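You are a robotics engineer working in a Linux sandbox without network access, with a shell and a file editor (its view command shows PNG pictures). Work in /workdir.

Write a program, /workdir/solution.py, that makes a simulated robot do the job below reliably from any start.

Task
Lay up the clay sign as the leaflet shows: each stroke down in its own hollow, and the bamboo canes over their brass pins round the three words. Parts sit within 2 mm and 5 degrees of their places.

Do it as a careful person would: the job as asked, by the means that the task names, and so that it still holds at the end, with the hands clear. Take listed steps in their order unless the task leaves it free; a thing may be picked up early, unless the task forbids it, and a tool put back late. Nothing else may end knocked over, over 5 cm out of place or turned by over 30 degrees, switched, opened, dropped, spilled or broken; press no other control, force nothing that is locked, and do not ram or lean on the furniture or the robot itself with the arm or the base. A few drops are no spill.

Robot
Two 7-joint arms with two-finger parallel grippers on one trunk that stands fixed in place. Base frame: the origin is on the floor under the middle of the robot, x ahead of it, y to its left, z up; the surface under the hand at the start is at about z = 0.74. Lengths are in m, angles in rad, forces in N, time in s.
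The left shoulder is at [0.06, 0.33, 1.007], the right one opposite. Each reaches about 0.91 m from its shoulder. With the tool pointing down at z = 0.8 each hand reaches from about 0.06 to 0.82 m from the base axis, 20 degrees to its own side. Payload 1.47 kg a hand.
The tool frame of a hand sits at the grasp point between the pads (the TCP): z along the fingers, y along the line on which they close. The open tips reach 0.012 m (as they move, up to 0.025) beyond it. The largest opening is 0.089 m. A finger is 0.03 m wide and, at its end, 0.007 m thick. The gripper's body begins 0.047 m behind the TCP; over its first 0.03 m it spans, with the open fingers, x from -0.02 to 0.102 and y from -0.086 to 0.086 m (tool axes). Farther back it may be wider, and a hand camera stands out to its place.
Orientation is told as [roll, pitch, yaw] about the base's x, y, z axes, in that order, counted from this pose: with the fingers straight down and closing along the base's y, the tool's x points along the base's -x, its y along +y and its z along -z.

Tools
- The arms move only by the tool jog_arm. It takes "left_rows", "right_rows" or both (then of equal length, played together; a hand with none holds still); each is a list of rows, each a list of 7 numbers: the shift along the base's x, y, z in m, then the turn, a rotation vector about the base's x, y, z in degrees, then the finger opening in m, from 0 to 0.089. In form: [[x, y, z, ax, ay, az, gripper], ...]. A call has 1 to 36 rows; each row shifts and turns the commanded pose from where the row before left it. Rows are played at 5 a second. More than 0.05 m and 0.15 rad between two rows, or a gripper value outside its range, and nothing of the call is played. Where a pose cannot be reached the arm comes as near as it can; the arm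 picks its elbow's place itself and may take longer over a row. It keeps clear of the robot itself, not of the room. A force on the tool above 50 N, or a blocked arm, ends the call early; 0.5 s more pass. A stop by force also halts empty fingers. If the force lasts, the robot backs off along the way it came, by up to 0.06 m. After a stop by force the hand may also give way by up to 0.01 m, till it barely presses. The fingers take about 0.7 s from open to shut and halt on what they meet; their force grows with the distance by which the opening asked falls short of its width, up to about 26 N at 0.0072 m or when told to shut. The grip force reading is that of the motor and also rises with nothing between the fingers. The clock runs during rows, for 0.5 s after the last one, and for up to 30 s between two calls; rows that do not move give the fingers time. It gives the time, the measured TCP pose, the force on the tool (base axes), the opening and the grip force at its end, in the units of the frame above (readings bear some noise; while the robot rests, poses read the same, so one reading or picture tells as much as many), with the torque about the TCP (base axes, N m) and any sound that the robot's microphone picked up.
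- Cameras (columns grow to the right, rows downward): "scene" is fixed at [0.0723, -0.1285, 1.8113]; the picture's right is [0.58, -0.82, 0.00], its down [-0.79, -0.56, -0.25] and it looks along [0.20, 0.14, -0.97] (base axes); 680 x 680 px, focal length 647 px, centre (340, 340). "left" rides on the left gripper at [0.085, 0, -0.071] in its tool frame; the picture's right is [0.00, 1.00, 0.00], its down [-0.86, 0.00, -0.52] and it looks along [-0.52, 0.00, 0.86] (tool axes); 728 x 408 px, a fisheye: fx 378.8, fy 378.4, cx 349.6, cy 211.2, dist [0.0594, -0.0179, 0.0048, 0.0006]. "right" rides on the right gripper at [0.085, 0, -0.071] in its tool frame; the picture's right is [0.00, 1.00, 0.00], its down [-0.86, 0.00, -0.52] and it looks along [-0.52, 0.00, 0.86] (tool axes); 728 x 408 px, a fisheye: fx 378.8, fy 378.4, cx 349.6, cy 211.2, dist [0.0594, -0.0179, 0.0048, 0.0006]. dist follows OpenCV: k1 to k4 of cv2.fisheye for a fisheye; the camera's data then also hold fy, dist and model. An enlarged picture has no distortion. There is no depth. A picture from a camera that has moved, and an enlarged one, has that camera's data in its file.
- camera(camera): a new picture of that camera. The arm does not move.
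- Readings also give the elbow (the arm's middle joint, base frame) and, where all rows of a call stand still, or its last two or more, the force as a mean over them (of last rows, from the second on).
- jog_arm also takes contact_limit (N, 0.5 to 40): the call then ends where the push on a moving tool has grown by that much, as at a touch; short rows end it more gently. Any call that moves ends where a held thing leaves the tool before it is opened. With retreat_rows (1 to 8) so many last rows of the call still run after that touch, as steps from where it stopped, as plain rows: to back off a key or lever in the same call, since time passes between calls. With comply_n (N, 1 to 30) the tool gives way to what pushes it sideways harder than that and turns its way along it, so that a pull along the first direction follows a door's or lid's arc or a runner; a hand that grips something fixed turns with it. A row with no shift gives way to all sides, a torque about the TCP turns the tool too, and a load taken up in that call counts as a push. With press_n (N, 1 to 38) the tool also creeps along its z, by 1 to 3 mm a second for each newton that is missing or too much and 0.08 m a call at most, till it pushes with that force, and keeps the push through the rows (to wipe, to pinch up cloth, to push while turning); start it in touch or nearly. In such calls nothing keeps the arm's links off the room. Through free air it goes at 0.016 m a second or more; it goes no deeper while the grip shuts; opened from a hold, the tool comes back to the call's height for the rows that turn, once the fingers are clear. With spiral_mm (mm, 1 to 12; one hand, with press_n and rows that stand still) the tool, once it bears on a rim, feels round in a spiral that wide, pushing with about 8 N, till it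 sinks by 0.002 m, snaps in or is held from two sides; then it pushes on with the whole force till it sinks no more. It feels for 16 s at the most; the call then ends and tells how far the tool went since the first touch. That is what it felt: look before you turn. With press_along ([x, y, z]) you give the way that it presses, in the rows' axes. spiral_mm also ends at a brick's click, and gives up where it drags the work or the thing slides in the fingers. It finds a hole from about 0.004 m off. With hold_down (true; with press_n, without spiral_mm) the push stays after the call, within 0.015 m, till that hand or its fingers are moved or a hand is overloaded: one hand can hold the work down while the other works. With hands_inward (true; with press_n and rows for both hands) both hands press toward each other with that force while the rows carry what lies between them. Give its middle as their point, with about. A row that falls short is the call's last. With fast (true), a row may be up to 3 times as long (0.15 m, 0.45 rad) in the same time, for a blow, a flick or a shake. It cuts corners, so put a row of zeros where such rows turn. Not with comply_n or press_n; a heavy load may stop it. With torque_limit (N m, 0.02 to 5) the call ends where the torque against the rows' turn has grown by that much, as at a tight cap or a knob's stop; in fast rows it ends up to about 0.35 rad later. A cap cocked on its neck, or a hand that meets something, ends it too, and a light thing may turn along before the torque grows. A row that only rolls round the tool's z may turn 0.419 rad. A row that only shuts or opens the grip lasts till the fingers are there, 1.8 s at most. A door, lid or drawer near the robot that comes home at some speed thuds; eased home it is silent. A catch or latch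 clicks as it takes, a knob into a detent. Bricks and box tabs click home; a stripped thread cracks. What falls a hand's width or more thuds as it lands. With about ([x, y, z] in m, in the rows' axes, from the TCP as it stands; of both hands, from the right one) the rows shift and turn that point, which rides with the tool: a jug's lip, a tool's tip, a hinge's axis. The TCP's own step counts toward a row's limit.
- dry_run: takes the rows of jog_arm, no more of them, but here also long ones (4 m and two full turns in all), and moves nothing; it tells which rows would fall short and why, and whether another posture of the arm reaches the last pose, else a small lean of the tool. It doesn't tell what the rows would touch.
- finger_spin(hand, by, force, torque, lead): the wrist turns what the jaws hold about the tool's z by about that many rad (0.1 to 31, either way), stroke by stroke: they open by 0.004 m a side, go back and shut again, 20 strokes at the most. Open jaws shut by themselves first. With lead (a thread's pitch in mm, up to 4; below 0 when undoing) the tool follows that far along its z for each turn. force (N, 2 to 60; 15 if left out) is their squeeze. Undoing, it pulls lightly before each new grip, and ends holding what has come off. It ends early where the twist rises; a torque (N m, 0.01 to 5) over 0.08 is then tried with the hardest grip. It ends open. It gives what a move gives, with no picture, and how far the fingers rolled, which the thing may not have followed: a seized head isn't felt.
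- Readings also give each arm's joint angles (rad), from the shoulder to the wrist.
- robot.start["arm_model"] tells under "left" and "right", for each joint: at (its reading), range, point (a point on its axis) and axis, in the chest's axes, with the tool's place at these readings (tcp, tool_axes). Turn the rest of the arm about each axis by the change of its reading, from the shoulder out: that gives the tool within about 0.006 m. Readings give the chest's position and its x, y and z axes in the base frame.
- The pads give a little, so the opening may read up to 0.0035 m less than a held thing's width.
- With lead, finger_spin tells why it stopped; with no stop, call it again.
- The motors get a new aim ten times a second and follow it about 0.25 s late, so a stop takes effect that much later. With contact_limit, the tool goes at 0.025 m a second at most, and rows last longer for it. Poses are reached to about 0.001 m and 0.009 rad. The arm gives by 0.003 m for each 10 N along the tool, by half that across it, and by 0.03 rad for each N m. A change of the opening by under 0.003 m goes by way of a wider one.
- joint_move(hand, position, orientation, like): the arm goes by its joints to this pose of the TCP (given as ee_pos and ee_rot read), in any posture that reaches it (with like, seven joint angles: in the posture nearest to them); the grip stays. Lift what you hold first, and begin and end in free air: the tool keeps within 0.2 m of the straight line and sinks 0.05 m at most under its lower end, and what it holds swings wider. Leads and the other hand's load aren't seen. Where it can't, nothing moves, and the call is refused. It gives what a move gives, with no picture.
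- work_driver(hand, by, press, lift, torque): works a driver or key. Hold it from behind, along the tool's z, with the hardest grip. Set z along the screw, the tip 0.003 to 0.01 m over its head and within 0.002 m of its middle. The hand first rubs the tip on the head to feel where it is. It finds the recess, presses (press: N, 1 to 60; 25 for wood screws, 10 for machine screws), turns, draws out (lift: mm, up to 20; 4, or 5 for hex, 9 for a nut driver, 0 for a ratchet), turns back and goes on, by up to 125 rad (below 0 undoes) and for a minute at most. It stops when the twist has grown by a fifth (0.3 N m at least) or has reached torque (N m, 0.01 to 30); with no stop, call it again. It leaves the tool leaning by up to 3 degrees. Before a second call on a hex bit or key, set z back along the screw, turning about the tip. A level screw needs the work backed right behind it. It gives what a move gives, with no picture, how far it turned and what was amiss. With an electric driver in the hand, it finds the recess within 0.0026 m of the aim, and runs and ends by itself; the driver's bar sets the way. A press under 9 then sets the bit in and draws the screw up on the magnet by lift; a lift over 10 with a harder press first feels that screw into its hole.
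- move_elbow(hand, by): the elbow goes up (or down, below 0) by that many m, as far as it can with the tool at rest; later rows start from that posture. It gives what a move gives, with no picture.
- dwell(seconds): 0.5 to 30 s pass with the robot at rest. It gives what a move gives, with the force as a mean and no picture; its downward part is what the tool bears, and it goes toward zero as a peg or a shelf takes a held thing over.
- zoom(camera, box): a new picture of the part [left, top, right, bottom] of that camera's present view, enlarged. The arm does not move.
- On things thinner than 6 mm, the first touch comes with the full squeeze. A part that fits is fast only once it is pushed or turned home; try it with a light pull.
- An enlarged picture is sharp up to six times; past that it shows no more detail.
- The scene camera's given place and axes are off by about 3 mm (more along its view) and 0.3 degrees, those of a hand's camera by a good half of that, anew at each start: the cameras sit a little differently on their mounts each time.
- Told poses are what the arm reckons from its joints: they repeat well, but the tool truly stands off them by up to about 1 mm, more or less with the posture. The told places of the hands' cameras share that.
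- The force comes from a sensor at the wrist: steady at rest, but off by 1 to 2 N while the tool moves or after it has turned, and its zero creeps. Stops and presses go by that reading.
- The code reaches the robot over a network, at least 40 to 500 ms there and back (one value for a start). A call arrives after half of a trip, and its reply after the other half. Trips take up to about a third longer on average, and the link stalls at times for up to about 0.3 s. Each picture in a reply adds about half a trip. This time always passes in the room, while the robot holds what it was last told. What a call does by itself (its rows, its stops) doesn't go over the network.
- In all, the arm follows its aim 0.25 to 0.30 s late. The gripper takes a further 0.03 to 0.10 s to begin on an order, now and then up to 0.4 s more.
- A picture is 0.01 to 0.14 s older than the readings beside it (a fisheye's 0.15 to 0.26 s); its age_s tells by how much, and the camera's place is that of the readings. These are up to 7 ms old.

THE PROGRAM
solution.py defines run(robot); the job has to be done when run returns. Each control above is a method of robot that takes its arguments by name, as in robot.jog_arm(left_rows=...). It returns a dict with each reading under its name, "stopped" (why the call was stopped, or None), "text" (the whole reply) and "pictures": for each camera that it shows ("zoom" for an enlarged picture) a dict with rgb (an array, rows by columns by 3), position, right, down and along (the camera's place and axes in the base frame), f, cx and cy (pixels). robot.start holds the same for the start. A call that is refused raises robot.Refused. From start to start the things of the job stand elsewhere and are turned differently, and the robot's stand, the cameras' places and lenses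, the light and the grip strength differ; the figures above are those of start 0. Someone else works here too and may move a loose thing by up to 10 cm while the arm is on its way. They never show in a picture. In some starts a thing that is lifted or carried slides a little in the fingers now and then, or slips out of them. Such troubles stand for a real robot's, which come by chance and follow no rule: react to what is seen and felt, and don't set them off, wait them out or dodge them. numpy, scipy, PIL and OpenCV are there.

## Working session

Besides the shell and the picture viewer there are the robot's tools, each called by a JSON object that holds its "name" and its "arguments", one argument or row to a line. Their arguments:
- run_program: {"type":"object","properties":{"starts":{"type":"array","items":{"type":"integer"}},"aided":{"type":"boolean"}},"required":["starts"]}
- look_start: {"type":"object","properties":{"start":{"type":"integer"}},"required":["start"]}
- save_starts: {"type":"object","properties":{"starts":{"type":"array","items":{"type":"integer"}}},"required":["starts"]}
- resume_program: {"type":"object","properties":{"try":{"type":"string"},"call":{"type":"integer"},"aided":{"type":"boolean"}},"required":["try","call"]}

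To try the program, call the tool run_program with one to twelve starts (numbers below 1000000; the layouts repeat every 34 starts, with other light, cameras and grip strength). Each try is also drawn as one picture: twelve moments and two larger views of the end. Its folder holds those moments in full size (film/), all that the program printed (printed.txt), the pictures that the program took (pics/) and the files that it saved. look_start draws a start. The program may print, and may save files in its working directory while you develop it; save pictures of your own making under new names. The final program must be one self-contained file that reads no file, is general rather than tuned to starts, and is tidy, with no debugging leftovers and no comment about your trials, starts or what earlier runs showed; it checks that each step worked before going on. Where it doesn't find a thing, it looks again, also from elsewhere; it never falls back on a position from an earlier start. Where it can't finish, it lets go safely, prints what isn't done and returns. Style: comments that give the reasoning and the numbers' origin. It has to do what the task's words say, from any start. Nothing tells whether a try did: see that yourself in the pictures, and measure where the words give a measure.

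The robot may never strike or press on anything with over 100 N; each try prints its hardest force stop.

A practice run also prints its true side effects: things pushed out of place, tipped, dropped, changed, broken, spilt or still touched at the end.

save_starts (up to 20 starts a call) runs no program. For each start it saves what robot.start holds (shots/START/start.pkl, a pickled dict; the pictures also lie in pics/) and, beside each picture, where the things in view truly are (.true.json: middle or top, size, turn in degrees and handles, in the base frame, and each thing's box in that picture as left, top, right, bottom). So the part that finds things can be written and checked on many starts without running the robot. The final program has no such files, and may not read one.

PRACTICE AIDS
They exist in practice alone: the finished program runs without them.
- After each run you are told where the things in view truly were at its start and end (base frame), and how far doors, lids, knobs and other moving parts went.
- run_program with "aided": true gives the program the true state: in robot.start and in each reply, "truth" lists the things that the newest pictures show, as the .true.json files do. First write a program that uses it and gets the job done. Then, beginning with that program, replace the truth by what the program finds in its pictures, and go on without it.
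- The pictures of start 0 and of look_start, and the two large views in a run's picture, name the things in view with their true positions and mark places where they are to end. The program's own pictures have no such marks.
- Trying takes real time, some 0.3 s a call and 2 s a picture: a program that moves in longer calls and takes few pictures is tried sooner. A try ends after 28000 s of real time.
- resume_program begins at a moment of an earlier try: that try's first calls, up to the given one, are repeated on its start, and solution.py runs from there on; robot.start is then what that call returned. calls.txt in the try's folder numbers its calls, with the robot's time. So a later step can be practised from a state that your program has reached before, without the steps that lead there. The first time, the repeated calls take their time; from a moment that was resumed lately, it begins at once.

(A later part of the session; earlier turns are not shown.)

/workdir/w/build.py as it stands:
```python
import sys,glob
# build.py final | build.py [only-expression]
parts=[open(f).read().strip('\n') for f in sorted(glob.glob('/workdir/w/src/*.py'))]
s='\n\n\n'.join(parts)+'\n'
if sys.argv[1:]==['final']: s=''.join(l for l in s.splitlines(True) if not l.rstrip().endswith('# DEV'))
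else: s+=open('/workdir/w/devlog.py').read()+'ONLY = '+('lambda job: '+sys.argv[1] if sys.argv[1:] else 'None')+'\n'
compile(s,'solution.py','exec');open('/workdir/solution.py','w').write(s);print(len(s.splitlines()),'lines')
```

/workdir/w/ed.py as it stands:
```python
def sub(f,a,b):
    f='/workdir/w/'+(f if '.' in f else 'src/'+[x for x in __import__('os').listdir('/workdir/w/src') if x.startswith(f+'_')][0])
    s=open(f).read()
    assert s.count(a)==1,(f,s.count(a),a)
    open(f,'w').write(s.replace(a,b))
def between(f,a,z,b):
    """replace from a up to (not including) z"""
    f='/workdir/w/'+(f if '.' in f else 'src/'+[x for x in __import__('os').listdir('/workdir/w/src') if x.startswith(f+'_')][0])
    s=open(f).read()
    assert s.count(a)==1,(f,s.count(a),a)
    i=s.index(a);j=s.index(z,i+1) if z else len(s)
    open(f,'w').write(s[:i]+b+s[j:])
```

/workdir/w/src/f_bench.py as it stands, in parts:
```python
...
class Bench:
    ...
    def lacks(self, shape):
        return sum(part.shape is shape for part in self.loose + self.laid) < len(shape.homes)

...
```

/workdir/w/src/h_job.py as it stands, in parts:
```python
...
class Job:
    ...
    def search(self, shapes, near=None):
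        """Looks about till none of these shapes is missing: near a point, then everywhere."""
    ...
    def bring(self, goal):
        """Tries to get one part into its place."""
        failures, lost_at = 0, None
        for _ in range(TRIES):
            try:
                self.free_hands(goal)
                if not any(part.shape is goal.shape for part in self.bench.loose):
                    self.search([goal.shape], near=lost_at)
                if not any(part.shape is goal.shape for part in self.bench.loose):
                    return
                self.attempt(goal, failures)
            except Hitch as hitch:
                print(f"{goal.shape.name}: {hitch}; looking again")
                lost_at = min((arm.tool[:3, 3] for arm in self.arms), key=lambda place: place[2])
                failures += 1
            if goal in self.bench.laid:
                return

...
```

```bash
                    self.bring(goal)
            if not self.bench.laid: break  # DEV
            self.check()
            if all(goal in self.bench.laid or SKIP(goal) for goal in self.goals): break  # DEV
            if len(self.bench.laid) == len(self.goals):
                break


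def run(robot):
    job = Job(robot)
    begin(robot, job)  # DEV
    try:
        job.work()
    except (Hitch, robot.Refused) as trouble:
        print(f"Stopped: {trouble}")
    finally:  # DEV
        finish()  # DEV
    for arm in job.arms:
        job.park(arm)
    missing = [goal.shape.name for goal in job.goals if goal not in job.bench.laid]
    missing = [goal.shape.name for goal in job.goals if goal not in job.bench.laid and not SKIP(goal)]  # DEV
    print("Not in place: " + ", ".join(missing) if missing else "The sign is laid up.")
E
cat > e2.py <<'E'
from ed import *
sub('f','''        return [Screen(pose(), self.leaflet), Screen(self.sign, TILES)] + [
            Screen(part.pose, shell, np.inf if part.shape.colour == subject.shape.colour else 1)
            for part in self.parts()
            if length(part.position - subject.position) > 4 * MM
            and near.query(part.points)[0].min() < 0.08 for shell in part.shape.shells]
''','''        others = [part for part in self.parts() if near.query(part.points)[0].min() < 0.08
                  and length(part.position - subject.position) > 4 * MM]
        return [Screen(part.pose, shell, np.inf if part.shape.colour == subject.shape.colour else 1)
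                for part in others for shell in part.shape.shells] + [
                    Screen(pose(), self.leaflet), Screen(self.sign, TILES)]
''')
sub('g','''    return all(arm.reaches(tool) for tool in tools) and all(
        bench.leaflet.clearance(carry(tool, hand_points(opening))) > 8 * MM for tool in tools)
''','''    return all(arm.reaches(tool) for tool in tools) and (bench.leaflet is None or all(
        bench.leaflet.clearance(carry(tool, hand_points(opening))) > 8 * MM for tool in tools))
''')
sub('c','''def fit_part(shape, frame, views, reach, **options):
    return Fit(partial(part_gaps, shape), frame, views, reach, **options)''','''def fit_part(shape, frame, views, reach, **options):
    return Fit(partial(part_gaps, shape), frame, views, reach, **options)''')
E
python e2.py && cat > devlog.py <<'E'

import pickle, time
np.set_printoptions(suppress=True, linewidth=250, precision=1, legacy='1.25')
DEVS = dict(n=0, kept=[], truth=[], worst=0.9)
class Shown(np.ndarray):
    def __str__(s): return '[' + ' '.join(f'{v:.1f}'.replace('-0.0', '0').removesuffix('.0') for v in s) + ']'
def show(T): return np.r_[T[:3,3]*1000, Rotation.from_matrix(T[:3,:3]).as_euler('xyz', degrees=True)].view(Shown)
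def moved(arm, frame):
    new = inverse(arm.tool) @ frame
    return np.r_[(new - arm.load.pose)[:3, 3] / MM, turn_between(arm.load.pose, new) / DEG].view(Shown)
def log(*a):
    if 'job' in DEVS: print(f"{DEVS['job'].arms[0].readings['time']:.0f}", *a, file=DEVS['log'], flush=True)
def picture_number(): return f"#{DEVS['n']}"
def SKIP(goal):
    if ONLY is None: return False
    if 'only' not in DEVS: DEVS['only'] = ONLY(DEVS['job'])
    return not any(o in goal.shape.name for o in DEVS['only'])
def log_posture(arm):
    q = np.array(arm.readings[arm.side + '_joint angles'])
    if max(abs(q[2]), abs(q[4])) > DEVS['worst'] + 0.3 or abs(q[6]) > 2.95:
        DEVS['worst'] = max(abs(q[2]), abs(q[4]), DEVS['worst']); log('posture', arm.side, q.view(Shown), show(arm.tool @ DOWNWARD), f'spin {arm.spin(arm.tool) / DEG:.0f}')
def begin(robot, job):
    import builtins
    DEVS['job'] = job; DEVS['t'] = time.time(); DEVS['log'] = open('log.txt', 'w'); DEVS['track'] = []
    def pr(*a, **k):
        if k: return builtins.print(*a, **k)
        builtins.print(*[str(x)[:130] for x in a]); log('!!!', *a)
        DEVS['hitches'] = DEVS.get('hitches', 0) + 1
        if DEVS['hitches'] == 14: raise RuntimeError('too many hitches')
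    globals()['print'] = pr
    class R:
        Refused = robot.Refused
        def __getattr__(s, k):
            f = getattr(robot, k)
            def g(**kw):
                r = f(**kw)
                if k in ('camera', 'zoom'):
                    DEVS['n'] += 1
                    if r.get('truth'): DEVS['truth'] = r['truth']
                DEVS['track'].append((k, kw, {a: b for a, b in r.items() if a not in ('pictures', 'truth')}))
                if 'sound' in r['text'] or 'thud' in r['text']: log('SOUND', [l for l in r['text'].split('\n') if 'sound' in l or 'thud' in l])
                return r
            return g
    for arm in job.arms: arm.robot = R()
    old = Arm.view
    def view(self, picture):
        v = old(self, picture); v.meta = ({k: picture[k] for k in picture if k != 'rgb'}, self.mount, self.wood, self.tool, self.width, DEVS['n']); return v
    Arm.view = view
def log_part(tag, part, quiet=False):
    P = carry(part.pose, part.shape.points); lo, hi = part.shape.points.min(0), part.shape.points.max(0); c = carry(part.pose, (lo + hi) / 2)
    T = [t for t in DEVS['truth'] if part.shape.colour in t['name']]
    err = ''
    if T:
        t = min(T, key=lambda t: length(t['centre'] - c)); e = (c - t['centre']) / MM
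        if length(e) < 30: err = f"err {e.view(Shown)} tilt {t['tilt']}"
    if not quiet or not part.upright: log(tag, part.shape.name if quiet else '', show(part.pose), err, picture_number())
def keep(tag, part, views, **more):
    job = DEVS.get('job')
    if job: DEVS['kept'].append(dict(tag=tag, shape=part and part.shape.name, pose=part and part.pose, views=[(v.meta, [(s.pose, s.solid.points, s.depth) for s in v.screens]) for v in views], sign=job.bench.sign,
        parts=[(p.shape.name, p.pose) for p in job.bench.parts()], hands=[(a.tool, a.width) for a in job.arms], time=job.arms[0].readings['time'], **more))
def finish():
    pickle.dump(DEVS['kept'], open('kept.pkl', 'wb')); pickle.dump(DEVS['track'], open('track.pkl', 'wb'))
    DEVS['hitches'] = 99; print('real', round(time.time() - DEVS['t']), 'cpu', round(time.process_time()), 'pictures', DEVS['n'])
E
cat > vk.py <<'E'
from core import *
import sys,pickle,json,os
def named(n): return n and [s for s in SHAPES if s.name==n][0]
def kept(run):
    d=glob.glob(f'/workdir/runs/{int(run):03d}_*')[0]
    K=pickle.load(open(d+'/kept.pkl','rb'))
    J={}
    for f in glob.glob(d+'/pics/*.json'):
        if 'true' in f: continue
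        j=json.load(open(f));J[(tuple(np.round(j['position'],4)),j['cx'],j['cy'],j.get('age_s'))]=f[:-4]+'png'
    def view(m):
        (pic,mount,wood,tool,width,n),screens=m
        f=J[(tuple(np.round(pic['position'],4)),pic['cx'],pic['cy'],pic['age_s'])]
        v=View(dict(pic,rgb=cv2.imread(f)[:,:,::-1]),mount,wood);v.screens=[Screen(p,Convex(P),d) for p,P,d in screens];v.tool=tool;v.n=n;v.width=width;v.file=f
        return v
    for k in K:
        k['shape']=named(k['shape']);k['n']=k['views'][-1][0][5];k['get']=lambda k=k:[view(m) for m in k['views']]
    return K
if __name__=='__main__':
    # vk.py ncols size  run:n|tag,... [full]
    ims=[];lab=[];size=int(sys.argv[2])
    for a in sys.argv[3:]:
      if ':' not in a: continue
      run,sel=a.split(':');sel=sel.split(',')
      for k in kept(run):
        if str(k['n']) in sel or k['tag'] in sel:
            for v in k['get']():
                if k['shape']: ims.append(draw(v,k['shape'],k['prior' if 'prior' in sys.argv else 'pose'],size=size,crop='full' not in sys.argv))
                else: ims.append(cv2.resize(np.clip(v.rgb,0,255).astype(np.uint8),None,fx=size/728,fy=size/728,interpolation=cv2.INTER_AREA))
                lab.append(f"{run}:{v.n} {k['tag']}")
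    mont(ims,int(sys.argv[1]),labels=lab)
E
python build.py && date
```

```text
1814 lines
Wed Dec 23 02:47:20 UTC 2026
```

```bash
cd /workdir/w && cat > e3.py <<'E'
from ed import *
sub('h','''                if not any(part.shape is goal.shape for part in self.bench.loose):
                    self.search([goal.shape], near=lost_at)
''','''                if self.bench.lacks(goal.shape):
                    self.search([goal.shape], near=lost_at)
''')
E
python e3.py; python build.py
```

```text
1814 lines
```

{"name": "run_program", "arguments": {
  "starts": [15,5],
  "aided": true
}}

```text
start 15: the program crashed; ended at 1053 s after 594 calls; force stops 5, the hardest at 58 N; side effects: none; picture: runs/009_start15/film.png
truly, at the start (base frame, m): three-square sign middle [0.475, 0.11, 0.756], turned -90.0 degrees; long straight green stroke middle [0.405, 0.42, 0.753], turned 170.0 degrees; angled green stroke middle [0.347, 0.364, 0.753], turned 105.0 degrees; short straight green stroke middle [0.473, 0.404, 0.753], turned 88.0 degrees; hooked blue stroke middle [0.391, -0.228, 0.754], turned -19.0 degrees; angled blue stroke middle [0.279, 0.487, 0.753], turned -141.0 degrees; short blue stroke middle [0.242, -0.105, 0.754], turned -79.0 degrees; curved blue stroke middle [0.614, 0.391, 0.747], turned 52.0 degrees; drop red stroke middle [0.273, -0.18, 0.754], turned -143.0 degrees; short red stroke middle [0.249, 0.355, 0.753], turned -143.0 degrees; long curved red stroke middle [0.459, -0.231, 0.754], turned 178.0 degrees; curved red stroke middle [0.423, -0.131, 0.754], turned 57.0 degrees; short bamboo cane middle [0.36, 0.255, 0.753], turned -90.0 degrees; short bamboo cane middle [0.36, 0.11, 0.753], turned -90.0 degrees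; short bamboo cane middle [0.36, -0.035, 0.754], turned -90.0 degrees; short bamboo cane middle [0.264, -0.287, 0.754], turned -139.0 degrees
truly, at the end (base frame, m): three-square sign middle [0.508, 0.102, 0.756], turned -86.0 degrees; long straight green stroke middle [0.509, 0.229, 0.76], turned -86.0 degrees; angled green stroke middle [0.487, 0.234, 0.76], turned -87.0 degrees; short straight green stroke middle [0.49, 0.193, 0.76], turned 94.0 degrees; hooked blue stroke middle [0.506, 0.107, 0.76], turned -86.0 degrees; angled blue stroke middle [0.504, 0.128, 0.76], turned -87.0 degrees; short blue stroke middle [0.531, 0.078, 0.76], turned -86.0 degrees; curved blue stroke middle [0.496, 0.072, 0.762], turned -95.0 degrees; drop red stroke middle [0.524, 0.006, 0.76], turned -86.0 degrees; short red stroke middle [0.537, -0.053, 0.76], turned -86.0 degrees; long curved red stroke middle [0.516, -0.006, 0.76], turned -87.0 degrees; curved red stroke middle [0.494, -0.051, 0.76], turned -86.0 degrees; short bamboo cane middle [0.496, 0.291, 0.76], turned 4.0 degrees; short bamboo cane middle [0.503, 0.165, 0.76], turned 4.0 degrees; short bamboo cane middle [0.512, 0.04, 0.76], turned 4.0 degrees; short bamboo cane middle [0.519, -0.086, 0.76], turned -176.0 degrees
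eft arm fell short; looking again
curved blue stroke: it has shifted in the fingers; looking again
short blue stroke: it doesn't lie right; looking again
short blue stroke: it doesn't lie right; looking again
short blue stroke: it has shifted in the fingers; looking again
long red stroke: it isn't where it was; looking again
long cane: stopped in row 14 (left hand): the force on the tool passed its limit at 50 N (the readings are from after the stop); t
long cane: the right arm fell short; looking again
long cane: stopped in row 3 (right hand): the force on the tool passed its limit at 53 N (the readings are from after the stop); t
long cane: stopped in row 3 (right hand): the force on the tool passed its limit at 58 N (the readings are from after the stop); t
long cane: stopped in row 4 (right hand): the force on the tool passed its limit at 55 N (the readings are from after the stop); t
long cane: neither hand can reach it; looking again
long cane: neither hand can reach it; looking again
real 1046 cpu 115 pictures 214
Traceback (most recent call last):
  File "solution.py", line 1696, in bring
    self.attempt(goal, failures)
    ~~~~~~~~~~~~^^^^^^^^^^^^^^^^
  File "solution.py", line 1665, in attempt
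    arm = self.pick(part, goal, failures)
  File "solution.py", line 1487, in pick
    arm, grip = plan()
                ~~~~^^
  File "solution.py", line 1478, in plan
    return plan_pick(self.bench, self.arms, part, goal, partial(
  File "solution.py", line 1275, in plan_pick
    raise Hitch("neither hand can reach it")
<run_path>.Hitch: neither hand can reach it

During handling of the above exception, another exception occurred:

Traceback (most recent call last):
  File "solution.py", line 1741, in run
    job.work()
    ~~~~~~~~^^
  File "solution.py", line 1729, in work
    self.bring(goal)
    ~~~~~~~~~~^^^^^^
  File "solution.py", line 1698, in bring
    print(f"{goal.shape.name}: {hitch}; looking again")
    ~~~~~^^^^^^^^^^^^^^^^^^^^^^^^^^^^^^^^^^^^^^^^^^^^^^
  File "solution.py", line 1779, in pr
    if DEVS['hitches'] == 14: raise RuntimeError('too many hitches')
                              ^^^^^^^^^^^^^^^^^^^^^^^^^^^^^^^^^^^^^^
RuntimeError: too many hitches

start 5: the program crashed; ended at 1210 s after 695 calls; force stops 0; side effects: none; picture: runs/009_start5/film.png
truly, at the start (base frame, m): three-square sign middle [0.525, 0.11, 0.756], turned -90.0 degrees; long straight green stroke middle [0.296, 0.508, 0.753], turned 70.0 degrees; angled green stroke middle [0.517, 0.497, 0.753], turned 42.0 degrees; short straight green stroke middle [0.408, 0.34, 0.753], turned -101.0 degrees; hooked blue stroke middle [0.506, -0.28, 0.754], turned -176.0 degrees; angled blue stroke middle [0.555, 0.346, 0.753], turned 86.0 degrees; short blue stroke middle [0.533, -0.13, 0.753], turned 176.0 degrees; curved blue stroke middle [0.764, 0.389, 0.747], turned 145.0 degrees; drop red stroke middle [0.47, -0.118, 0.753], turned -51.0 degrees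; short red stroke middle [0.308, 0.342, 0.753], turned -140.0 degrees; long curved red stroke middle [0.376, -0.297, 0.747], turned -67.0 degrees; curved red stroke middle [0.354, -0.16, 0.753], turned -131.0 degrees; short bamboo cane middle [0.316, 0.416, 0.753], turned 164.0 degrees; short bamboo cane middle [0.404, 0.255, 0.753], turned 105.0 degrees; short bamboo cane middle [0.416, -0.126, 0.753], turned -91.0 degrees; short bamboo cane middle [0.306, -0.205, 0.754], turned -90.0 degrees
truly, at the end (base frame, m): three-square sign middle [0.525, 0.11, 0.756], turned -90.0 degrees; long straight green stroke middle [0.536, 0.236, 0.76], turned 90.0 degrees; angled green stroke middle [0.514, 0.242, 0.76], turned -90.0 degrees; short straight green stroke middle [0.514, 0.2, 0.76], turned -90.0 degrees; hooked blue stroke middle [0.525, 0.114, 0.76], turned -90.0 degrees; angled blue stroke middle [0.523, 0.135, 0.76], turned -91.0 degrees; short blue stroke middle [0.547, 0.083, 0.76], turned -90.0 degrees; curved blue stroke middle [0.511, 0.081, 0.76], turned -90.0 degrees; drop red stroke middle [0.535, 0.013, 0.761], turned -90.0 degrees; short red stroke middle [0.545, -0.048, 0.761], turned -90.0 degrees; long curved red stroke middle [0.526, 0.002, 0.761], turned -91.0 degrees; curved red stroke middle [0.502, -0.041, 0.761], turned -89.0 degrees; short bamboo cane middle [0.316, 0.416, 0.753], turned 164.0 degrees; short bamboo cane middle [0.526, 0.299, 0.76], turned 0.0 degrees; short bamboo cane middle [0.416, -0.125, 0.754], turned -91.0 degrees; short bamboo cane middle [0.307, -0.204, 0.754], turned -90.0 degrees
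angled green stroke: it isn't where it was; looking again
curved blue stroke: it has shifted in the fingers; looking again
curved blue stroke: it has shifted in the fingers; looking again
long red stroke: it has shifted in the fingers; looking again
drop red stroke: the left arm fell short; looking again
drop red stroke: the left arm fell short; looking again
drop red stroke: the left arm fell short; looking again
short cane: the sign can't be made out under it; looking again
short cane: the sign can't be made out under it; looking again
short cane: the left arm fell short; looking again
short cane: the sign can't be made out under it; looking again
short cane: the sign can't be made out under it; looking again
short cane: the left arm fell short; looking again
short cane: the left arm fell short; looking again
real 1013 cpu 90 pictures 207
Traceback (most recent call last):
  File "solution.py", line 1696, in bring
    self.attempt(goal, failures)
    ~~~~~~~~~~~~^^^^^^^^^^^^^^^^
  File "solution.py", line 1665, in attempt
    arm = self.pick(part, goal, failures)
  File "solution.py", line 1485, in pick
    if not self.inspect(arm, part, backed(part.pose @ grip.tool)):
           ~~~~~~~~~~~~^^^^^^^^^^^^^^^^^^^^^^^^^^^^^^^^^^^^^^^^^^
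  File "solution.py", line 1440, in inspect
    arm.move(tool, rest=3)
    ~~~~~~~~^^^^^^^^^^^^^^
  File "solution.py", line 847, in move
    raise Hitch(stopped or f"the {self.side} arm fell short")
<run_path>.Hitch: the left arm fell short

During handling of the above exception, another exception occurred:

Traceback (most recent call last):
  File "solution.py", line 1741, in run
    job.work()
    ~~~~~~~~^^
  File "solution.py", line 1729, in work
    self.bring(goal)
    ~~~~~~~~~~^^^^^^
  File "solution.py", line 1698, in bring
    print(f"{goal.shape.name}: {hitch}; looking again")
    ~~~~~^^^^^^^^^^^^^^^^^^^^^^^^^^^^^^^^^^^^^^^^^^^^^^
  File "solution.py", line 1779, in pr
    if DEVS['hitches'] == 14: raise RuntimeError('too many hitches')
                              ^^^^^^^^^^^^^^^^^^^^^^^^^^^^^^^^^^^^^^
RuntimeError: too many hitches
```

```bash
cd /workdir; ls runs
```

```text
003_start0
004_start15
005_start15
006_start24
007_start24
008_start15
009_start15
009_start5
```

```bash
cd /workdir; cut -c1-190 runs/009_start15/log.txt | head -175
```

```text
2 mount left [1.4 2.5 1.2] 1.0 0.09742095661237486 0.006017598921167716 0.0396
2 sign [474.4 109.8 752.7 0 0 -90]
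4 mount right [0.2 0.3 2.3] 1.0 0.12255089187775947 0.006579393462756241 0.04
12 leaflet [ 117. -218.  220.]
18 doubt bamboo [180.6 445.5 750.4] (0.8, 'short cane', 0.27, 12) (0.71, 'short cane', 0.24, 95) #21
18 lacks ['short green stroke', 'curved blue stroke', 'long red stroke', 'short cane'] #21
29 lacks ['long red stroke', 'short cane'] #24
39 forgets short blue stroke [237.7 -109.1 748.1 -1.7 0.8 -80.2]
39 lacks [] #28
39 ===== angled green stroke try 0
50 inspect 0.89 roll0 free 4.3/0.2 flat 4.1  [359.3 356.2 753.1 0 0 105.4] err [-0.1 -0.7 0.1] tilt 0 #30
50 plan left w10.7 c0.27 spin81 [10.1 -9.2 23.2 0 0 -179.5]
56 closed 10.8 of 10.7 [-0.4 0.6 -0.8 0.4 0.2 -0.1]
64 posture left [1.8 -0.4 -1.7 2.5 -0.6 0.7 -0.9] [440.7 243.6 811.2 0.1 0.2 90.6] spin 257
64 sight s0.99/156 p0.99/70 1.5 1.5 moved [-0.3 -0.1 0 0 0 -0.6] off [0.2 -3.2 27.3 -0.2 0 0.8] #31
70 settle [1.1 0.7 0.3] 
70 sight s0.98/119 p1.00/69 1.3 1.2 moved [0.1 0.1 0 0 0 -0.1] off [-0.3 -0.2 8.3 -0.1 0 0] #32
73 insert short -0.2 [0.5 0.3 0.2 0.1 -0.2 0]
78 in place? angled green stroke p0.99/91 gap 0.4 #33
78 ===== long green stroke try 0
83 inspect 0.96 roll2 free 1.9/179.4 flat 2.0  [404.8 420.7 752.7 0 0 170.4] err [-0.2 0.7 -0.3] tilt 0 #35
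83 plan left w10.9 c0.18 spin294 [0 0 23.2 0 0 -90]
89 closed 11.2 of 10.9 [0.2 -0.1 0.7 0.1 0 0.1]
95 posture left [2.2 -0.4 -2 2.3 -0.5 0.7 0.6] [486.2 237.1 811.3 0.4 -0.1 179.9] spin 168
95 sight s0.99/182 p0.98/51 1.8 1.0 moved [-0.2 0.1 0 0 0 0.1] off [-1.2 1.3 28.6 -0.2 -0.5 -0.1] #36
97 settle [0.2] 
97 sight s0.99/139 p1.00/38 0.8 0.6 moved [0.2 0 0 0 0 0] off [0.1 0 8.7 -0.1 0.2 -0.1] #37
100 insert short 0.6 [0.3 0.4 -0.6 0.3 0 0.1]
105 in place? long green stroke p0.96/52 gap 0.2 #38
105 ===== short green stroke try 0
110 inspect 0.95 roll2 free 2.1/179.7 flat 2.3  [472.5 403.8 753.3 0 0 -91.9] err [-0.5 -0.2 0.3] tilt 0 #40
110 plan left w10.9 c0.34 spin192 [0 5.9 23.2 0 0 -90]
117 closed 10.8 of 10.9 [-0.2 -0.3 0.3 -0.3 0 0]
121 sight s0.98/227 p1.00/48 1.3 0.8 moved [0.1 0.1 0 0 0 -0.1] off [0.3 -0.2 29.8 -0.2 0.2 0.5] #41
124 settle [0.3] 
124 sight s0.96/138 p0.96/50 2.2 0.6 moved [0 0.1 0 0 0 -0.3] off [0.2 0 8.1 0 -0.2 0.1] #42
126 insert short -0.1 [0.6 0.2 0.1 -0.1 0 -0.1]
131 in place? short green stroke p1.00/54 gap 0.3 #43
131 ===== angled blue stroke try 0
138 inspect 0.00 roll0 free 36.0/0.6 flat 36.0  [279.4 488.2 745.1 0 0 -141.1]  #45
138 !!! angled blue stroke: it isn't where it was; looking again
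146 lacks [] #47
146 ===== angled blue stroke try 1
155 inspect 0.81 roll0 free 7.0/0.5 flat 7.2  [311.2 426.1 753.2 0 0 -133.6] err [-0.7 1 0.2] tilt 0 #49
155 plan left w29.7 c1.20 spin264 [-3.9 3 22.9 0 0 -110]
161 closed 29.9 of 29.7 [-0.4 0.1 0.2 0 -0.1 0.2]
166 sight s0.94/234 p0.77/132 6.8 6.5 moved [-0.1 0.2 0 0 0 -0.4] off [-3.2 -1.9 31.8 0.2 0 0.6] #50
173 settle [0.6 0.4 0.4] 
173 sight s0.95/195 p0.57/140 9.7 10.6 moved [0.3 0.1 0 0 0 0.5] off [0.4 0 8.4 0 -0.1 -0.6] #51
175 settle [0.1] 
175 sight s0.95/195 p0.56/140 10.3 9.2 moved [0 0 0 0 0 0] off [0.2 0 8.1 0 -0.1 0.1] #52
178 insert short 0.0 [0.7 0.3 0 0 0.1 -0.1]
182 in place? angled blue stroke p0.83/72 gap 0.2 #53
182 ===== hooked blue stroke try 0
188 [349.2 -126.2 821.3 179.6 0.3 46.9] [322.9 -196.5 819.1 179.5 0.3 70.3] [ 3.1 -1.3 -1.6  1.8 -1.3  1.4  2.6]
188 !!! hooked blue stroke: the left arm fell short; looking again
195 lacks [] #55
195 ===== hooked blue stroke try 1
208 inspect 0.96 roll0 free 1.9/1.2 flat 3.8  [394.2 -233 754 0 1.2 -19.4] err [-0.1 -0.6 0.1] tilt 0 #57
208 plan left w10.1 c1.17 spin54 [1 43.4 23.2 0 0 -90.4]
216 closed 10.4 of 10.1 [0.3 -0.3 0.4 0 0 -0.1]
220 sight s0.95/201 p0.88/41 4.2 4.5 moved [0.4 -0.1 0 0 0 0.7] off [1 0.4 30 -0.2 0.3 -0.5] #58
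227 settle [0.8 0.6 0.5] 
227 sight s0.97/118 p0.93/40 7.6 2.7 SLID moved [-2 -0.4 2.2 0 1.7 0.3] off [0.4 -1.7 6 1.6 -0.4 -0.1] #59
231 settle [0.9 0.2] 
231 sight s0.95/123 p0.86/42 7.8 3.4 SLID moved [-0.5 -0.1 0.4 0 -0.4 -0.1] off [-0.4 -0.5 8.2 -0.2 -0.2 0.2] #60
237 settle [0.8 0.6 0.5] 
237 sight s0.93/124 p0.93/41 2.0 2.5 moved [0 0 0 0 0 0.2] off [0.1 0 8.6 -0.2 -0.3 -0.1] #61
240 insert short 3.3 [-0.3 0.3 -3.3 0.1 -0.2 0.2]
240 sight s0.92/109 p0.88/41 3.5 2.2 moved [-0.1 0.1 0 0 0 -0.1] off [0.5 -0.5 3.8 -0.4 0.1 -0.1] #62
246 settle [0.7 0.8 0.4] 
246 sight s0.94/127 p0.98/41 1.9 1.7 moved [0 0 0 0 0 0.2] off [0.3 -0.2 8.5 0 -0.3 0] #63
248 insert short 3.2 [0 0.3 -3.2 -0.2 -0.2 0.1]
266 spiral short -1.6 [0.9 -5.3 1.6 0.1 1 -1.4] tool's z of: [4.189, -3.316]
the left tool went since the first touch: [0.0001, 0.0055, -0.005]
chest position: [0.0001, -0.0001, 1.007]
chest axes: [[1.0, 0.0, 0.0], [0.0, 1.0, 0.0], [0.0, 0.0, 1.0]]
272 in place? hooked blue stroke p0.73/78 gap 0.7 #64
272 ===== curved blue stroke try 0
279 inspect 0.91 roll0 free 3.3/0.7 flat 3.6  [614.6 390.2 747.3 0 0 51.9] err [-0.5 0.1 0.3] tilt 0 #66
279 plan left w13.4 c1.80 spin162 [22.2 -14.4 23.2 0 0 153]
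286 closed 14.0 of 13.4 [0.6 -0.9 -0.1 0 -0.1 0.1]
293 sight s0.88/215 p0.84/19 4.1 6.0 moved [-0.4 -0.1 0 0 0 -0.7] off [0.2 -1.9 30.3 -0.2 -0.4 1] #67
297 settle [1.1 0.3] 
297 sight s0.89/161 p0.27/37 26.4 19.5 moved [3.5 0.3 0 0 0 1.1] off [2.8 -2.2 8.7 -0.3 -0.1 -1.5] #68
297 !!! curved blue stroke: it has shifted in the fingers; looking again
299 set down at [480 376 752.2 0 0 -89.4]
309 ===== curved blue stroke try 1
314 inspect 0.83 roll0 free 6.1/2.5 flat 5.8  [481.1 378.8 752.9 0 0 -87.9] err [0.5 0.8 -0.1] tilt 0 #70
314 plan left w13.4 c1.07 spin311 [4.5 -3.1 23.2 0 0 142.9]
320 closed 14.0 of 13.4 [0.4 -0.3 -0.3 -0.2 0.2 0.1]
325 sight s0.95/229 p0.65/43 10.3 10.8 moved [-0.1 0 0 0 0 0.6] off [0.2 0.2 30 0.3 0.1 -0.2] #71
335 settle [0.4 0.7 1.  0.7 0.3] 
335 sight s0.90/166 p0.53/51 11.1 11.7 moved [-0.2 0 0 0 0 -0.1] off [0.3 0.4 7.5 -0.1 0 0.5] #72
341 settle [0.4 0.5 0.4] 
341 sight s0.92/170 p0.61/49 11.0 10.9 moved [0 0 0 0 0 0] off [0 0.3 8.4 -0.1 -0.1 -0.1] #73
344 insert short -0.0 [-0.5 0 0 0 0.1 0.1]
349 in place? curved blue stroke p0.87/60 gap 0.5 #74
349 ===== short blue stroke try 0
360 inspect 0.92 roll0 free 3.1/0.7 flat 3.4  [244.6 -107.1 753.8 0 0 -79.2] err [-0.5 0.1 -0.2] tilt 0 #76
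360 plan right w12.3 c1.04 spin259 [5.4 4.2 23.2 0 0 -130.6]
367 closed 13.0 of 12.3 [0.6 0.5 -0.3 0.2 0.1 0.1]
371 sight s1.00/232 p0.82/28 11.8 5.4 SLID moved [-2.5 -0.2 2.6 0 0 -0.2] off [-0.2 -0.9 26.2 0 -0.3 0.5] #77
380 settle [1.2 0.7 0.8 0.3] 
380 sight s0.98/163 p0.72/43 9.1 7.9 moved [-0.5 -0.1 0 0 0 -0.2] off [0.4 -0.7 8.4 0.3 -0.3 0.2] #78
384 settle [1.2 0.4] 
384 sight s0.98/168 p0.67/46 8.9 7.6 moved [2 0.1 0 0 0 -0.2] off [2.7 1.1 9.2 -0.2 -0.1 0.3] #79
393 settle [1.2 0.6 0.4 0.6 1.1] 
393 sight s0.97/168 p0.66/44 9.1 7.4 moved [0 0.1 0 0 0 -0.1] off [0.2 -0.9 8.8 -0.1 0.2 0.3] #80
403 settle [1.1 0.9 0.4 1.4 1. ] 
403 sight s0.96/166 p0.70/43 9.7 8.0 moved [0 0 0 0 0 -0.3] off [0.4 0.3 9.1 -0.1 0 0.1] #81
406 insert short 1.2 [-0.5 -2 -1.2 0 0 0]
411 in place? short blue stroke p0.47/36 gap 4.0 #82
411 !!! short blue stroke: it doesn't lie right; looking again
415 lacks [] #84
415 ===== short blue stroke try 1
426 inspect 0.79 roll0 free 5.9/13.7 flat 18.6  [503.5 87.6 763.1 9.4 -10 -89.8] err [-0.5 0.8 0.1] tilt 13 #86
426 plan left w12.3 c1.20 spin196 [8 7.3 23.2 0 0 -130.6]
433 closed 13.0 of 12.3 [0.1 0 -0.2 0.2 -0.3 0.1]
436 sight s0.96/240 p0.72/36 6.2 4.5 moved [-0.2 0 0 0 0 -1.5] off [0.9 -0.4 29.3 0.1 -0.1 2] #87
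438 settle [0.3] 
438 sight s0.94/158 p0.73/41 9.2 9.1 moved [-0.1 -0.3 0 0 0 -0.5] off [-0.3 0.1 8.5 -0.1 0.1 0.2] #88
441 insert short 4.1 [0.5 -0.8 -4.1 0.1 -0.1 -0.3]
441 sight s0.93/143 p0.72/46 7.7 8.2 moved [-0.2 -0.1 0 0 0 0] off [-0.4 0.2 4.3 -0.1 0.1 0.2] #89
443 settle [0.4] 
443 sight s0.94/156 p0.77/43 7.5 7.0 moved [0 0 0 0 0 0] off [0.4 -0.2 8.3 0.1 0.2 0.1] #90
445 insert short 3.8 [-0.3 0 -3.8 0.4 -0.1 0]
457 STOPPED left stopped in row 2 (left hand): the force on the tool passed its limit at 50 N (the readings are from after the stop); the commanded pose is now the mea
457 spiral short 0.8 [4.4 5.3 -0.8 0 0.2 -0.1] 0]]
stops so far: 1, the hardest at 50 N
stopped in row 2 (left hand): the force on the tool passed its limit at 50 N (the readings are from after the stop); the commanded pose is now the measured one
462 !!! short blue stroke: it doesn't lie right; looking again
467 forgets short cane [260.6 -287 750.1 7.4 -1.4 -138.2]
467 lacks [] #93
467 ===== short blue stroke try 2
482 inspect 0.88 roll1 free 3.5/87.9 flat 4.1  [499.6 80.8 757.7 90 34.6 -42.9] err [-3.6 0 -2.2] tilt 0 #95
482 plan right w14.0 c0.42 spin265 [-5.5 22.8 0 90 0 -145.4]
503 inspect 0.84 roll1 free 3.9/176.9 flat 4.8  [501.7 80.9 760.8 0 0 -88.8] err [-1.4 0.1 0.8] tilt 0 #97
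503 plan right w12.3 c1.04 spin277 [4.7 4.9 23.2 0 0 -145.4]
511 inspect 0.84 roll0 free 5.7/1.5 flat 6.1  [501.6 80.7 761.6 0 0 -88.7] err [-1.5 0 1.6] tilt 0 #99
511 plan right w12.3 c1.04 spin276 [4.7 4.9 23.2 0 0 -145.4]
519 closed 13.0 of 12.3 [0.4 -0.5 -0.2 0.1 0 -0.3]
522 sight s0.95/216 p0.48/33 10.1 11.3 moved [-0.1 0 0 0 0 -0.2] off [0.1 1.1 29.4 0 0 -0.1] #100
522 !!! short blue stroke: it has shifted in the fingers; looking again
523 set down at [336 -128 752.8 0 0 -88.7]
533 ===== short blue stroke try 3
538 inspect 0.79 roll2 free 6.6/178.2 flat 8.2  [335.9 -128 754.3 1.4 1.2 -90] err [-0.1 0.3 0.3] tilt 0 #102
538 plan right w12.3 c1.20 spin255 [8 7.3 23.2 0 0 -130.6]
544 closed 13.3 of 12.3 [0.8 -0.5 -0.7 -0.1 0 -0.2]
548 sight s1.00/251 p0.68/41 10.8 9.5 moved [-0.7 0.1 0 0 0 -1.4] off [0.3 -1 29.9 0.1 -0.1 1.3] #103
558 settle [1.6 0.5 0.7 0.9 0.9] 
558 sight s0.98/158 p0.75/40 10.3 10.0 moved [-0.2 -0.3 0 0 0 -0.3] off [1 -1 8.7 -0.1 0 0] #104
564 settle [0.7 0.7 0.3] 
564 sight s0.99/158 p0.71/41 10.1 8.4 moved [0 -0.1 0 0 0 0.1] off [1.1 0 8.6 0.2 -0.3 -0.3] #105
569 settle [1.6 0.2] 
569 sight s0.99/157 p0.60/40 11.1 9.3 moved [0 -0.1 0 0 0 0.1] off [0.8 -0.1 9 -0.3 -0.1 -0.3] #106
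578 settle [0.5 0.6 0.5 0.5 0.5] 
578 sight s0.97/154 p0.72/40 9.5 7.6 moved [0 0 0 0 0 0.3] off [0.1 -0.3 8.7 0 0 -0.3] #107
581 insert short -0.2 [-0.6 -0.9 0.2 0.2 0 -0.1]
586 in place? short blue stroke p0.87/38 gap 0.5 #108
586 ===== long red stroke try 0
592 inspect 0.00 roll0 free 36.0/1.1 flat 36.0  [449.5 -232.2 752.7 0 0 178] err [-23.4 3.2 -1.3] tilt 0 #110
592 !!! long red stroke: it isn't where it was; looking again
596 lacks [] #114
596 ===== long red stroke try 1
603 inspect 0.98 roll0 free 1.2/0.6 flat 1.4  [472.4 -236.1 754.1 0 0 179.7] err [-0.5 -0.5 0.1] tilt 0 #116
603 plan right w11.7 c0.96 spin280 [8.2 33.6 23.2 0 0 -90.9]
610 closed 11.9 of 11.7 [-0.1 0.2 -0.4 0 -0.2 0.2]
615 sight s0.94/181 p0.95/40 1.8 2.3 moved [-0.2 0.4 0 0 0 -0.8] off [2.4 0.9 30 0.2 0 0.5] #117
620 settle [0.9 0.3] 
620 sight s0.95/122 p0.95/40 2.2 2.9 moved [0 0 0 0 0 0] off [1.1 0.4 8.4 -0.2 -0.2 0.3] #118
626 settle [1.  0.8 0.4] 
626 sight s0.98/115 p0.95/40 2.1 2.0 moved [0 0 0 0 0 0] off [0.5 -0.3 8.7 -0.2 -0.1 0] #119
628 insert short -0.6 [0 -0.7 0.6 -0.1 -0.1 0]
633 in place? long red stroke p0.93/82 gap 0.2 #120
```

```bash
cd /workdir; cut -c1-170 runs/009_start15/log.txt | tail -n +176 | grep -v "settle" | awk '$1>735 || /insert|in place/' ; cd w; python vk.py 4 450 9:51,58,59,68,72,77,79,100
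```

```text
663 insert short -0.1 [-0.4 0.2 0.1 0 -0.1 0]
668 in place? curved red stroke p0.90/62 gap 0.6 #125
698 insert short 0.2 [0.6 -0.4 -0.2 0.2 -0.3 -0.3]
703 in place? short red stroke p0.95/57 gap 0.3 #131
728 insert short 0.2 [0.1 -0.5 -0.2 0.1 0.1 0.3]
732 in place? drop red stroke p0.91/66 gap 0.7 #136
738 inspect 0.82 roll0 free 4.7/0.1 flat 4.9  [360.9 250.3 752.5 0 0 -89.9] err [-0.1 1.3 -0.5] tilt 0 #138
738 plan left w12.0 c0.20 spin255 [0 0 21.2 0 0 -180]
744 closed 12.2 of 12.0 [0.1 -0.5 -0.5 0.4 0 0]
750 sight s1.00/46 p0.82/146 5.7 4.9 moved [-0.3 0 0 0 0 0.1] off [0 -0.1 29.7 -0.2 0.1 0.2] #139
752 no sign 0.9333333333333333 30 #140
766 sign [479.2 105.4 754.6 0 0 -88.6]
772 sight s0.93/46 p0.75/145 7.2 4.8 moved [-0.1 0 0 0 0 0] off [-0.8 -2 32.6 -0.2 0.1 -0.2] #144
775 sight s0.72/32 p0.67/145 10.3 7.2 moved [0.1 0 0 0 0 0] off [0 0 14.3 -0.2 0.2 -0.1] #145
778 insert short 1.2 [0.3 0 -1.2 -0.1 -0.1 0.2]
783 in place? short cane p0.90/153 gap 1.3 #146
783 ===== short cane try 0
792 inspect 0.88 roll0 free 3.8/1.6 flat 3.9  [360.6 106 752.6 0 0 -90.2] err [-0.4 1 -0.4] tilt 0 #148
792 plan left w12.0 c0.80 spin230 [33.3 0 21.2 0 0 -180]
800 closed 12.2 of 12.0 [0.3 -0.3 0.6 -0.2 -0.1 -0.3]
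806 sight s0.93/102 p0.71/99 8.6 6.0 moved [0.3 -0.2 0 0 0 0.3] off [0.3 0.3 28.9 0.1 0.1 -0.3] #149
812 sight s0.90/86 p0.69/98 10.5 7.9 moved [0.1 0 0 0 0 0] off [-0.2 -0.1 14.5 -0.1 0 0.2] #150
815 insert short 2.4 [-0.9 0.4 -2.4 0 0.1 -0.2]
820 in place? short cane p0.90/139 gap 0.8 #151
820 ===== short cane try 0
827 inspect 0.90 roll0 free 3.2/0.8 flat 3.3  [363 -36.8 753 0 0 -88.4] err [0 1.2 -1] tilt 0 #153
827 plan left w12.0 c0.20 spin218 [0 0 21.2 0 0 -180]
834 closed 11.9 of 12.0 [0.3 0.4 -0.1 0.1 0.1 0]
839 sight s0.90/163 p0.73/146 7.1 4.3 moved [0.3 0 0 0 0 0.1] off [0.3 -1.2 28.9 -0.4 0.2 -0.3] #154
847 sight s0.84/123 p0.68/147 9.0 5.6 moved [0 -0.1 0 0 0 0] off [0.1 0.2 14.5 0.3 -0.1 0.4] #155
849 sight s0.82/118 p0.76/147 7.9 5.1 moved [0.1 0 0 0 0 0] off [-0.2 -0.4 15.2 -0.3 0 0] #156
853 insert short 1.8 [0.3 -0.6 -1.8 -0.1 0 0.1]
858 in place? short cane p0.90/149 gap 0.7 #157
858 ===== short cane try 0
862 posture left [2.1 0.8 -2.6 2.6 0.4 1.3 0.4] [321 430.2 986.9 -0.4 0.1 -114.4] spin 135
868 inspect 0.85 roll0 free 4.3/3.0 flat 5.4  [276.5 -296 753.5 -3 0 42] err [0.5 -2 -0.5] tilt 0 #159
868 plan right w12.0 c0.20 spin153 [0 0 21.2 0 0 -180]
875 closed 12.2 of 12.0 [-0.1 -0.6 -0.5 0.3 0 0.1]
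880 sight s0.85/91 p0.87/151 4.7 4.4 moved [0.2 0 0 0 0 -0.1] off [-1 -0.3 29.4 -0.2 0.1 0] #160
884 sight s0.87/68 p0.81/151 6.0 5.7 moved [0 0 0 0 0 0] off [0.4 -1 15.1 -0.2 0.1 0.1] #161
892 sight s0.92/73 p0.82/147 6.0 5.1 moved [0 0 0 0 0 0] off [-0.1 -1.2 14.7 0 0.2 0] #162
894 sight s0.86/71 p0.81/147 6.0 5.4 moved [0 0 0 0 0 0] off [-0.2 -0.7 15 0 0.2 0] #163
898 insert short 1.3 [0.1 -1.6 -1.3 -0.1 0.4 0]
902 in place? short cane p0.89/246 gap 0.3 #164
902 ===== long cane try 0
910 inspect 0.94 roll2 free 2.2/173.8 flat 11.6  [315.6 113.1 750.6 -173.8 0 -89.9]  #166
910 plan left w14.0 c4.20 spin69 [0 -24.1 -7.4 110 0 0]
919 STOPPED left stopped in row 14 (left hand): the force on the tool passed its limit at 50 N (the readings are from after the stop); the commanded pose is now the me
919 [376.6 66.7 791.9 -118.8 1.1 90.2] [379.2 53.2 780.5 -116.2 0 90.1] [ 2.9 -1.1 -2.3  1.5 -0.1  1.7  2.3]
919 !!! long cane: stopped in row 14 (left hand): the force on the tool passed its limit at 50 N (the readings are from after the stop); the commanded pose is now the mea
925 forgets long cane [236.3 123.1 753.9 -0.2 -0.3 -89.6]
925 doubt bamboo [199.   97.7 753.5] #168
925 lacks ['long cane'] #168
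930 lacks [] #171
930 ===== long cane try 1
941 inspect 0.95 roll2 free 1.7/172.5 flat 12.8  [315.5 102.2 751.2 172.5 0.2 -89.8]  #173
941 plan right w14.0 c0.50 spin231 [51.7 20.7 0 -90 0 0]
955 [255.5 38.7 792.5 100 0.8 90.7] [250.6 50.3 759.6 97.5 -0.2 90.2] [ 1.5  0.6  0.2  2.4 -1.5  1.5  1.3]
955 !!! long cane: the right arm fell short; looking again
958 STOPPED right stopped in row 3 (right hand): the force on the tool passed its limit at 53 N (the readings are from after the stop); the commanded pose is now the me
958 [244.8 44.8 784.7 100.8 0.4 92.2] [320.1 -430.1 987 180 0 -71.3] [ 1.5  0.6  0.2  2.3 -1.5  1.5  1.4]
958 !!! long cane: stopped in row 3 (right hand): the force on the tool passed its limit at 53 N (the readings are from after the stop); the commanded pose is now the mea
960 STOPPED right stopped in row 3 (right hand): the force on the tool passed its limit at 58 N (the readings are from after the stop); the commanded pose is now the me
960 [250.8 47.8 785.2 104.8 1 94.2] [320.1 -430.1 987 180 0 -70.2] [ 1.4  0.5  0.2  2.4 -1.6  1.4  1.3]
960 !!! long cane: stopped in row 3 (right hand): the force on the tool passed its limit at 58 N (the readings are from after the stop); the commanded pose is now the mea
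972 forgets long cane [218.5 118.4 746.1 15 -0.2 -89.8]
972 forgets angled blue stroke [489.9 124.3 763.1 0 0 -87.6]
972 forgets curved blue stroke [473 69.5 763.1 0 0 -87.6]
972 forgets short blue stroke [510.4 73.3 763.1 0 0 -87.6]
972 forgets long red stroke [494.6 -17.9 763.1 0 0 -87.6]
972 forgets curved red stroke [468.7 -53.6 763.1 0 0 -87.6]
972 forgets short red stroke [513.8 -57.3 763.1 0 0 -87.6]
972 forgets drop red stroke [501.2 3.2 763.1 0 0 -87.6]
972 doubt blue [507.1  72.1 766.1] (1.72, 'curved blue stroke', 0.93, 26) (1.72, 'curved blue stroke', 0.93, 25) #176
972 doubt blue [502.  126.6 766.1] (1.69, 'angled blue stroke', 0.74, 2) (1.22, 'curved blue stroke', 0.52, 12) #177
972 doubt blue [540.6 104.1 766.1] (1.42, 'short blue stroke', 0.56, 16) (1.27, 'short blue stroke', 0.5, 15) #178
972 doubt red [513.6  -6.5 766.1] (1.74, 'long red stroke', 0.81, 11) (1.15, 'long red stroke', 0.45, 176) #180
972 doubt bamboo [557.3  44.4 766.1] #183
972 doubt bamboo [561.4 167.9 753.1] #184
972 doubt bamboo [573.4 -89.4 753.1] #185
972 lacks ['long cane'] #185
981 lacks [] #188
981 ===== long cane try 4
996 inspect 0.95 roll2 free 1.9/172.5 flat 14.8  [333.5 100.4 751.1 -172.5 -0.2 91.7]  #190
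996 plan right w14.0 c0.50 spin232 [-51.7 -20.7 0 -90 0 -180]
1005 STOPPED right stopped in row 4 (right hand): the force on the tool passed its limit at 55 N (the readings are from after the stop); the commanded pose is now the me
1005 [274.6 34.1 793.4 99.6 1.1 91.5] [269.9 46.9 759.5 97.5 -0.2 91.7] [ 2.   0.6 -0.4  2.4 -1.4  1.2  1.3]
1005 !!! long cane: stopped in row 4 (right hand): the force on the tool passed its limit at 55 N (the readings are from after the stop); the commanded pose is now the me
1016 doubt blue [528.9  78.9 766.1] (1.66, 'short blue stroke', 0.75, 20) (1.29, 'short blue stroke', 0.51, 17) #193
1016 doubt bamboo [558.   44.7 766.1] #194
1016 doubt bamboo [552.2 169.2 766.1] #195
1016 doubt bamboo [572.6 -88.6 753.1] #196
1016 doubt bamboo [257.6 -93.9 753.1] #197
1016 lacks ['long cane'] #197
1022 lacks [] #199
1022 ===== long cane try 5
1031 inspect 0.88 roll2 free 3.2/178.1 flat 13.7  [335.4 101 751 -178.1 -0.1 -88.5]  #201
1031 !!! long cane: neither hand can reach it; looking again
1037 forgets angled green stroke [459.4 240.9 763.1 0 0 -87.6]
1037 doubt green [468.8 207.3 766.1] (1.52, 'short green stroke', 0.63, 11) #204
1037 doubt green [532.9 230.6 766.1] #205
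1037 doubt bamboo [551.8 170.2 766.1] #207
1037 doubt bamboo [557.6  45.  766.1] #208
1037 doubt bamboo [564.2 -79.4 766.1] #209
1037 doubt bamboo [195.4 134.1 753.1] #210
1037 lacks ['long cane'] #210
1044 lacks [] #212
1044 ===== long cane try 6
1052 inspect 0.89 roll2 free 3.1/177.9 flat 12.3  [335.5 100.9 751.2 -177.9 -0.1 -88.5]  #214
1052 !!! long cane: neither hand can reach it; looking again
1052 !!! real 1046 cpu 115 pictures 214
```

View /workdir/w/m.png

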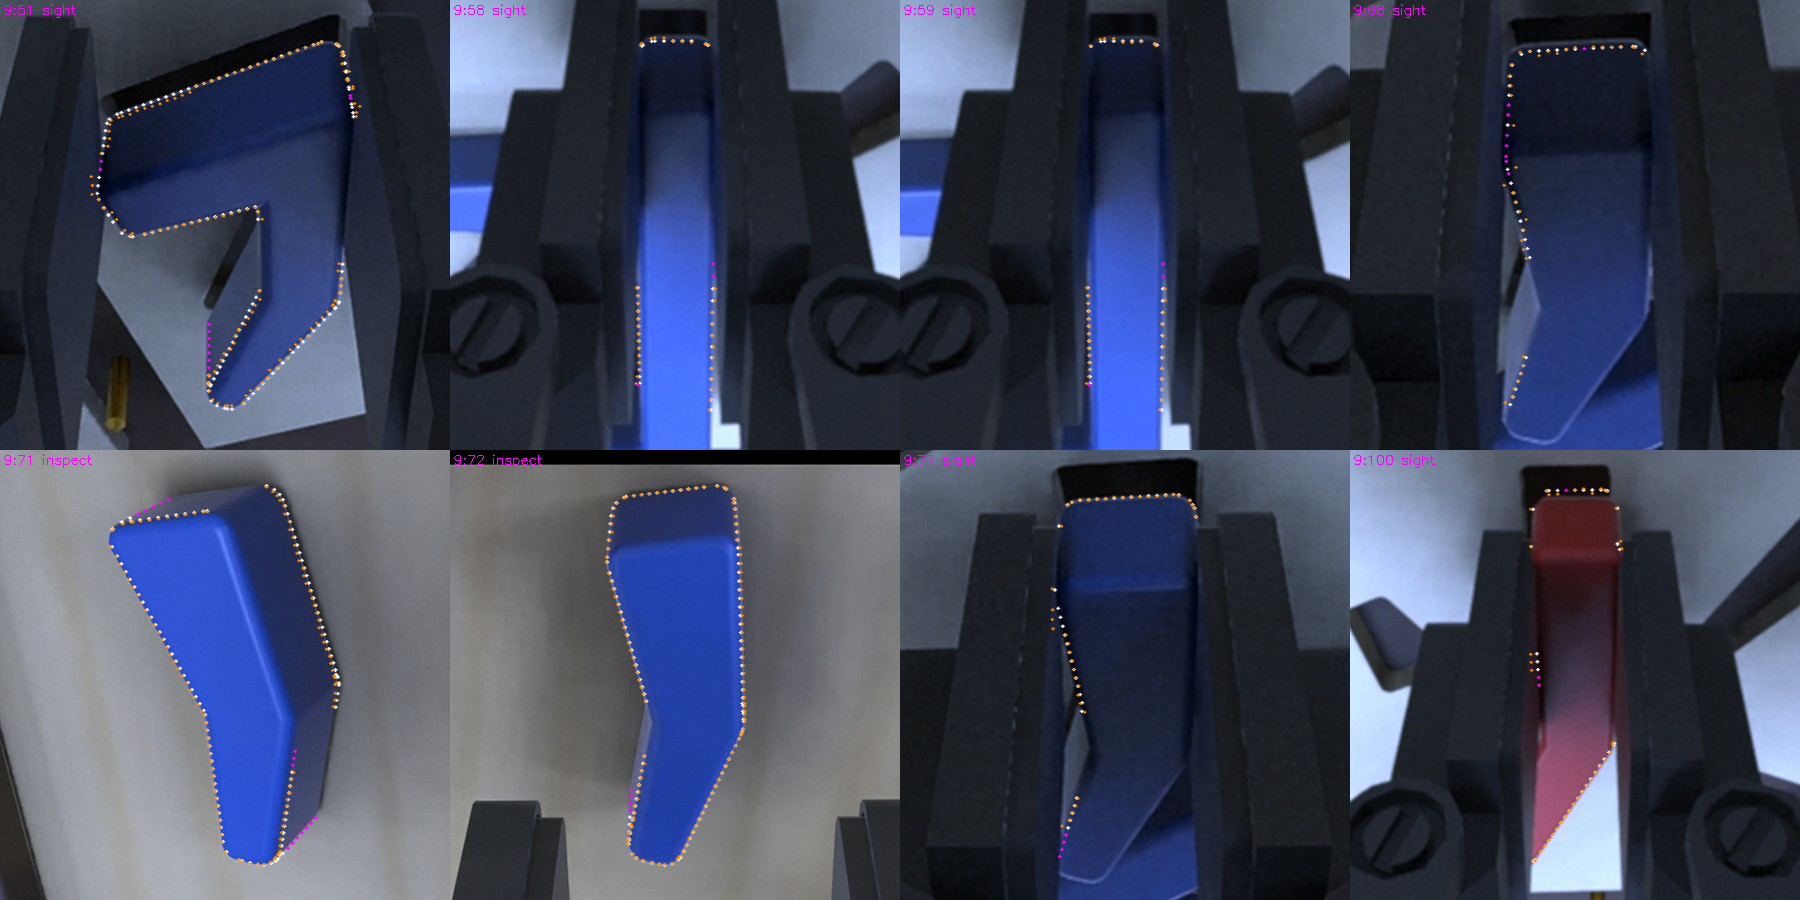

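```bash
cd /workdir/w; ls ../runs/009_start15/pics | head -8; python - <<'E'
from ed import *
sub('vk.py',"""    d=glob.glob(f'/workdir/runs/{int(run):03d}_*')[0]
""","""    d=folder(run)
""")
sub('vk.py',"def kept(run):","""def folder(run):
    r,s=str(run).split('.');return f'/workdir/runs/{int(r):03d}_start{s}'
def kept(run):""")
E
python vk.py 4 450 9.15:58,59,62,77,79,82,88,89 full
```

```text
000_left.json
000_left.png
000_right.json
000_right.png
000_scene.json
000_scene.png
001_left.json
001_left.png
```

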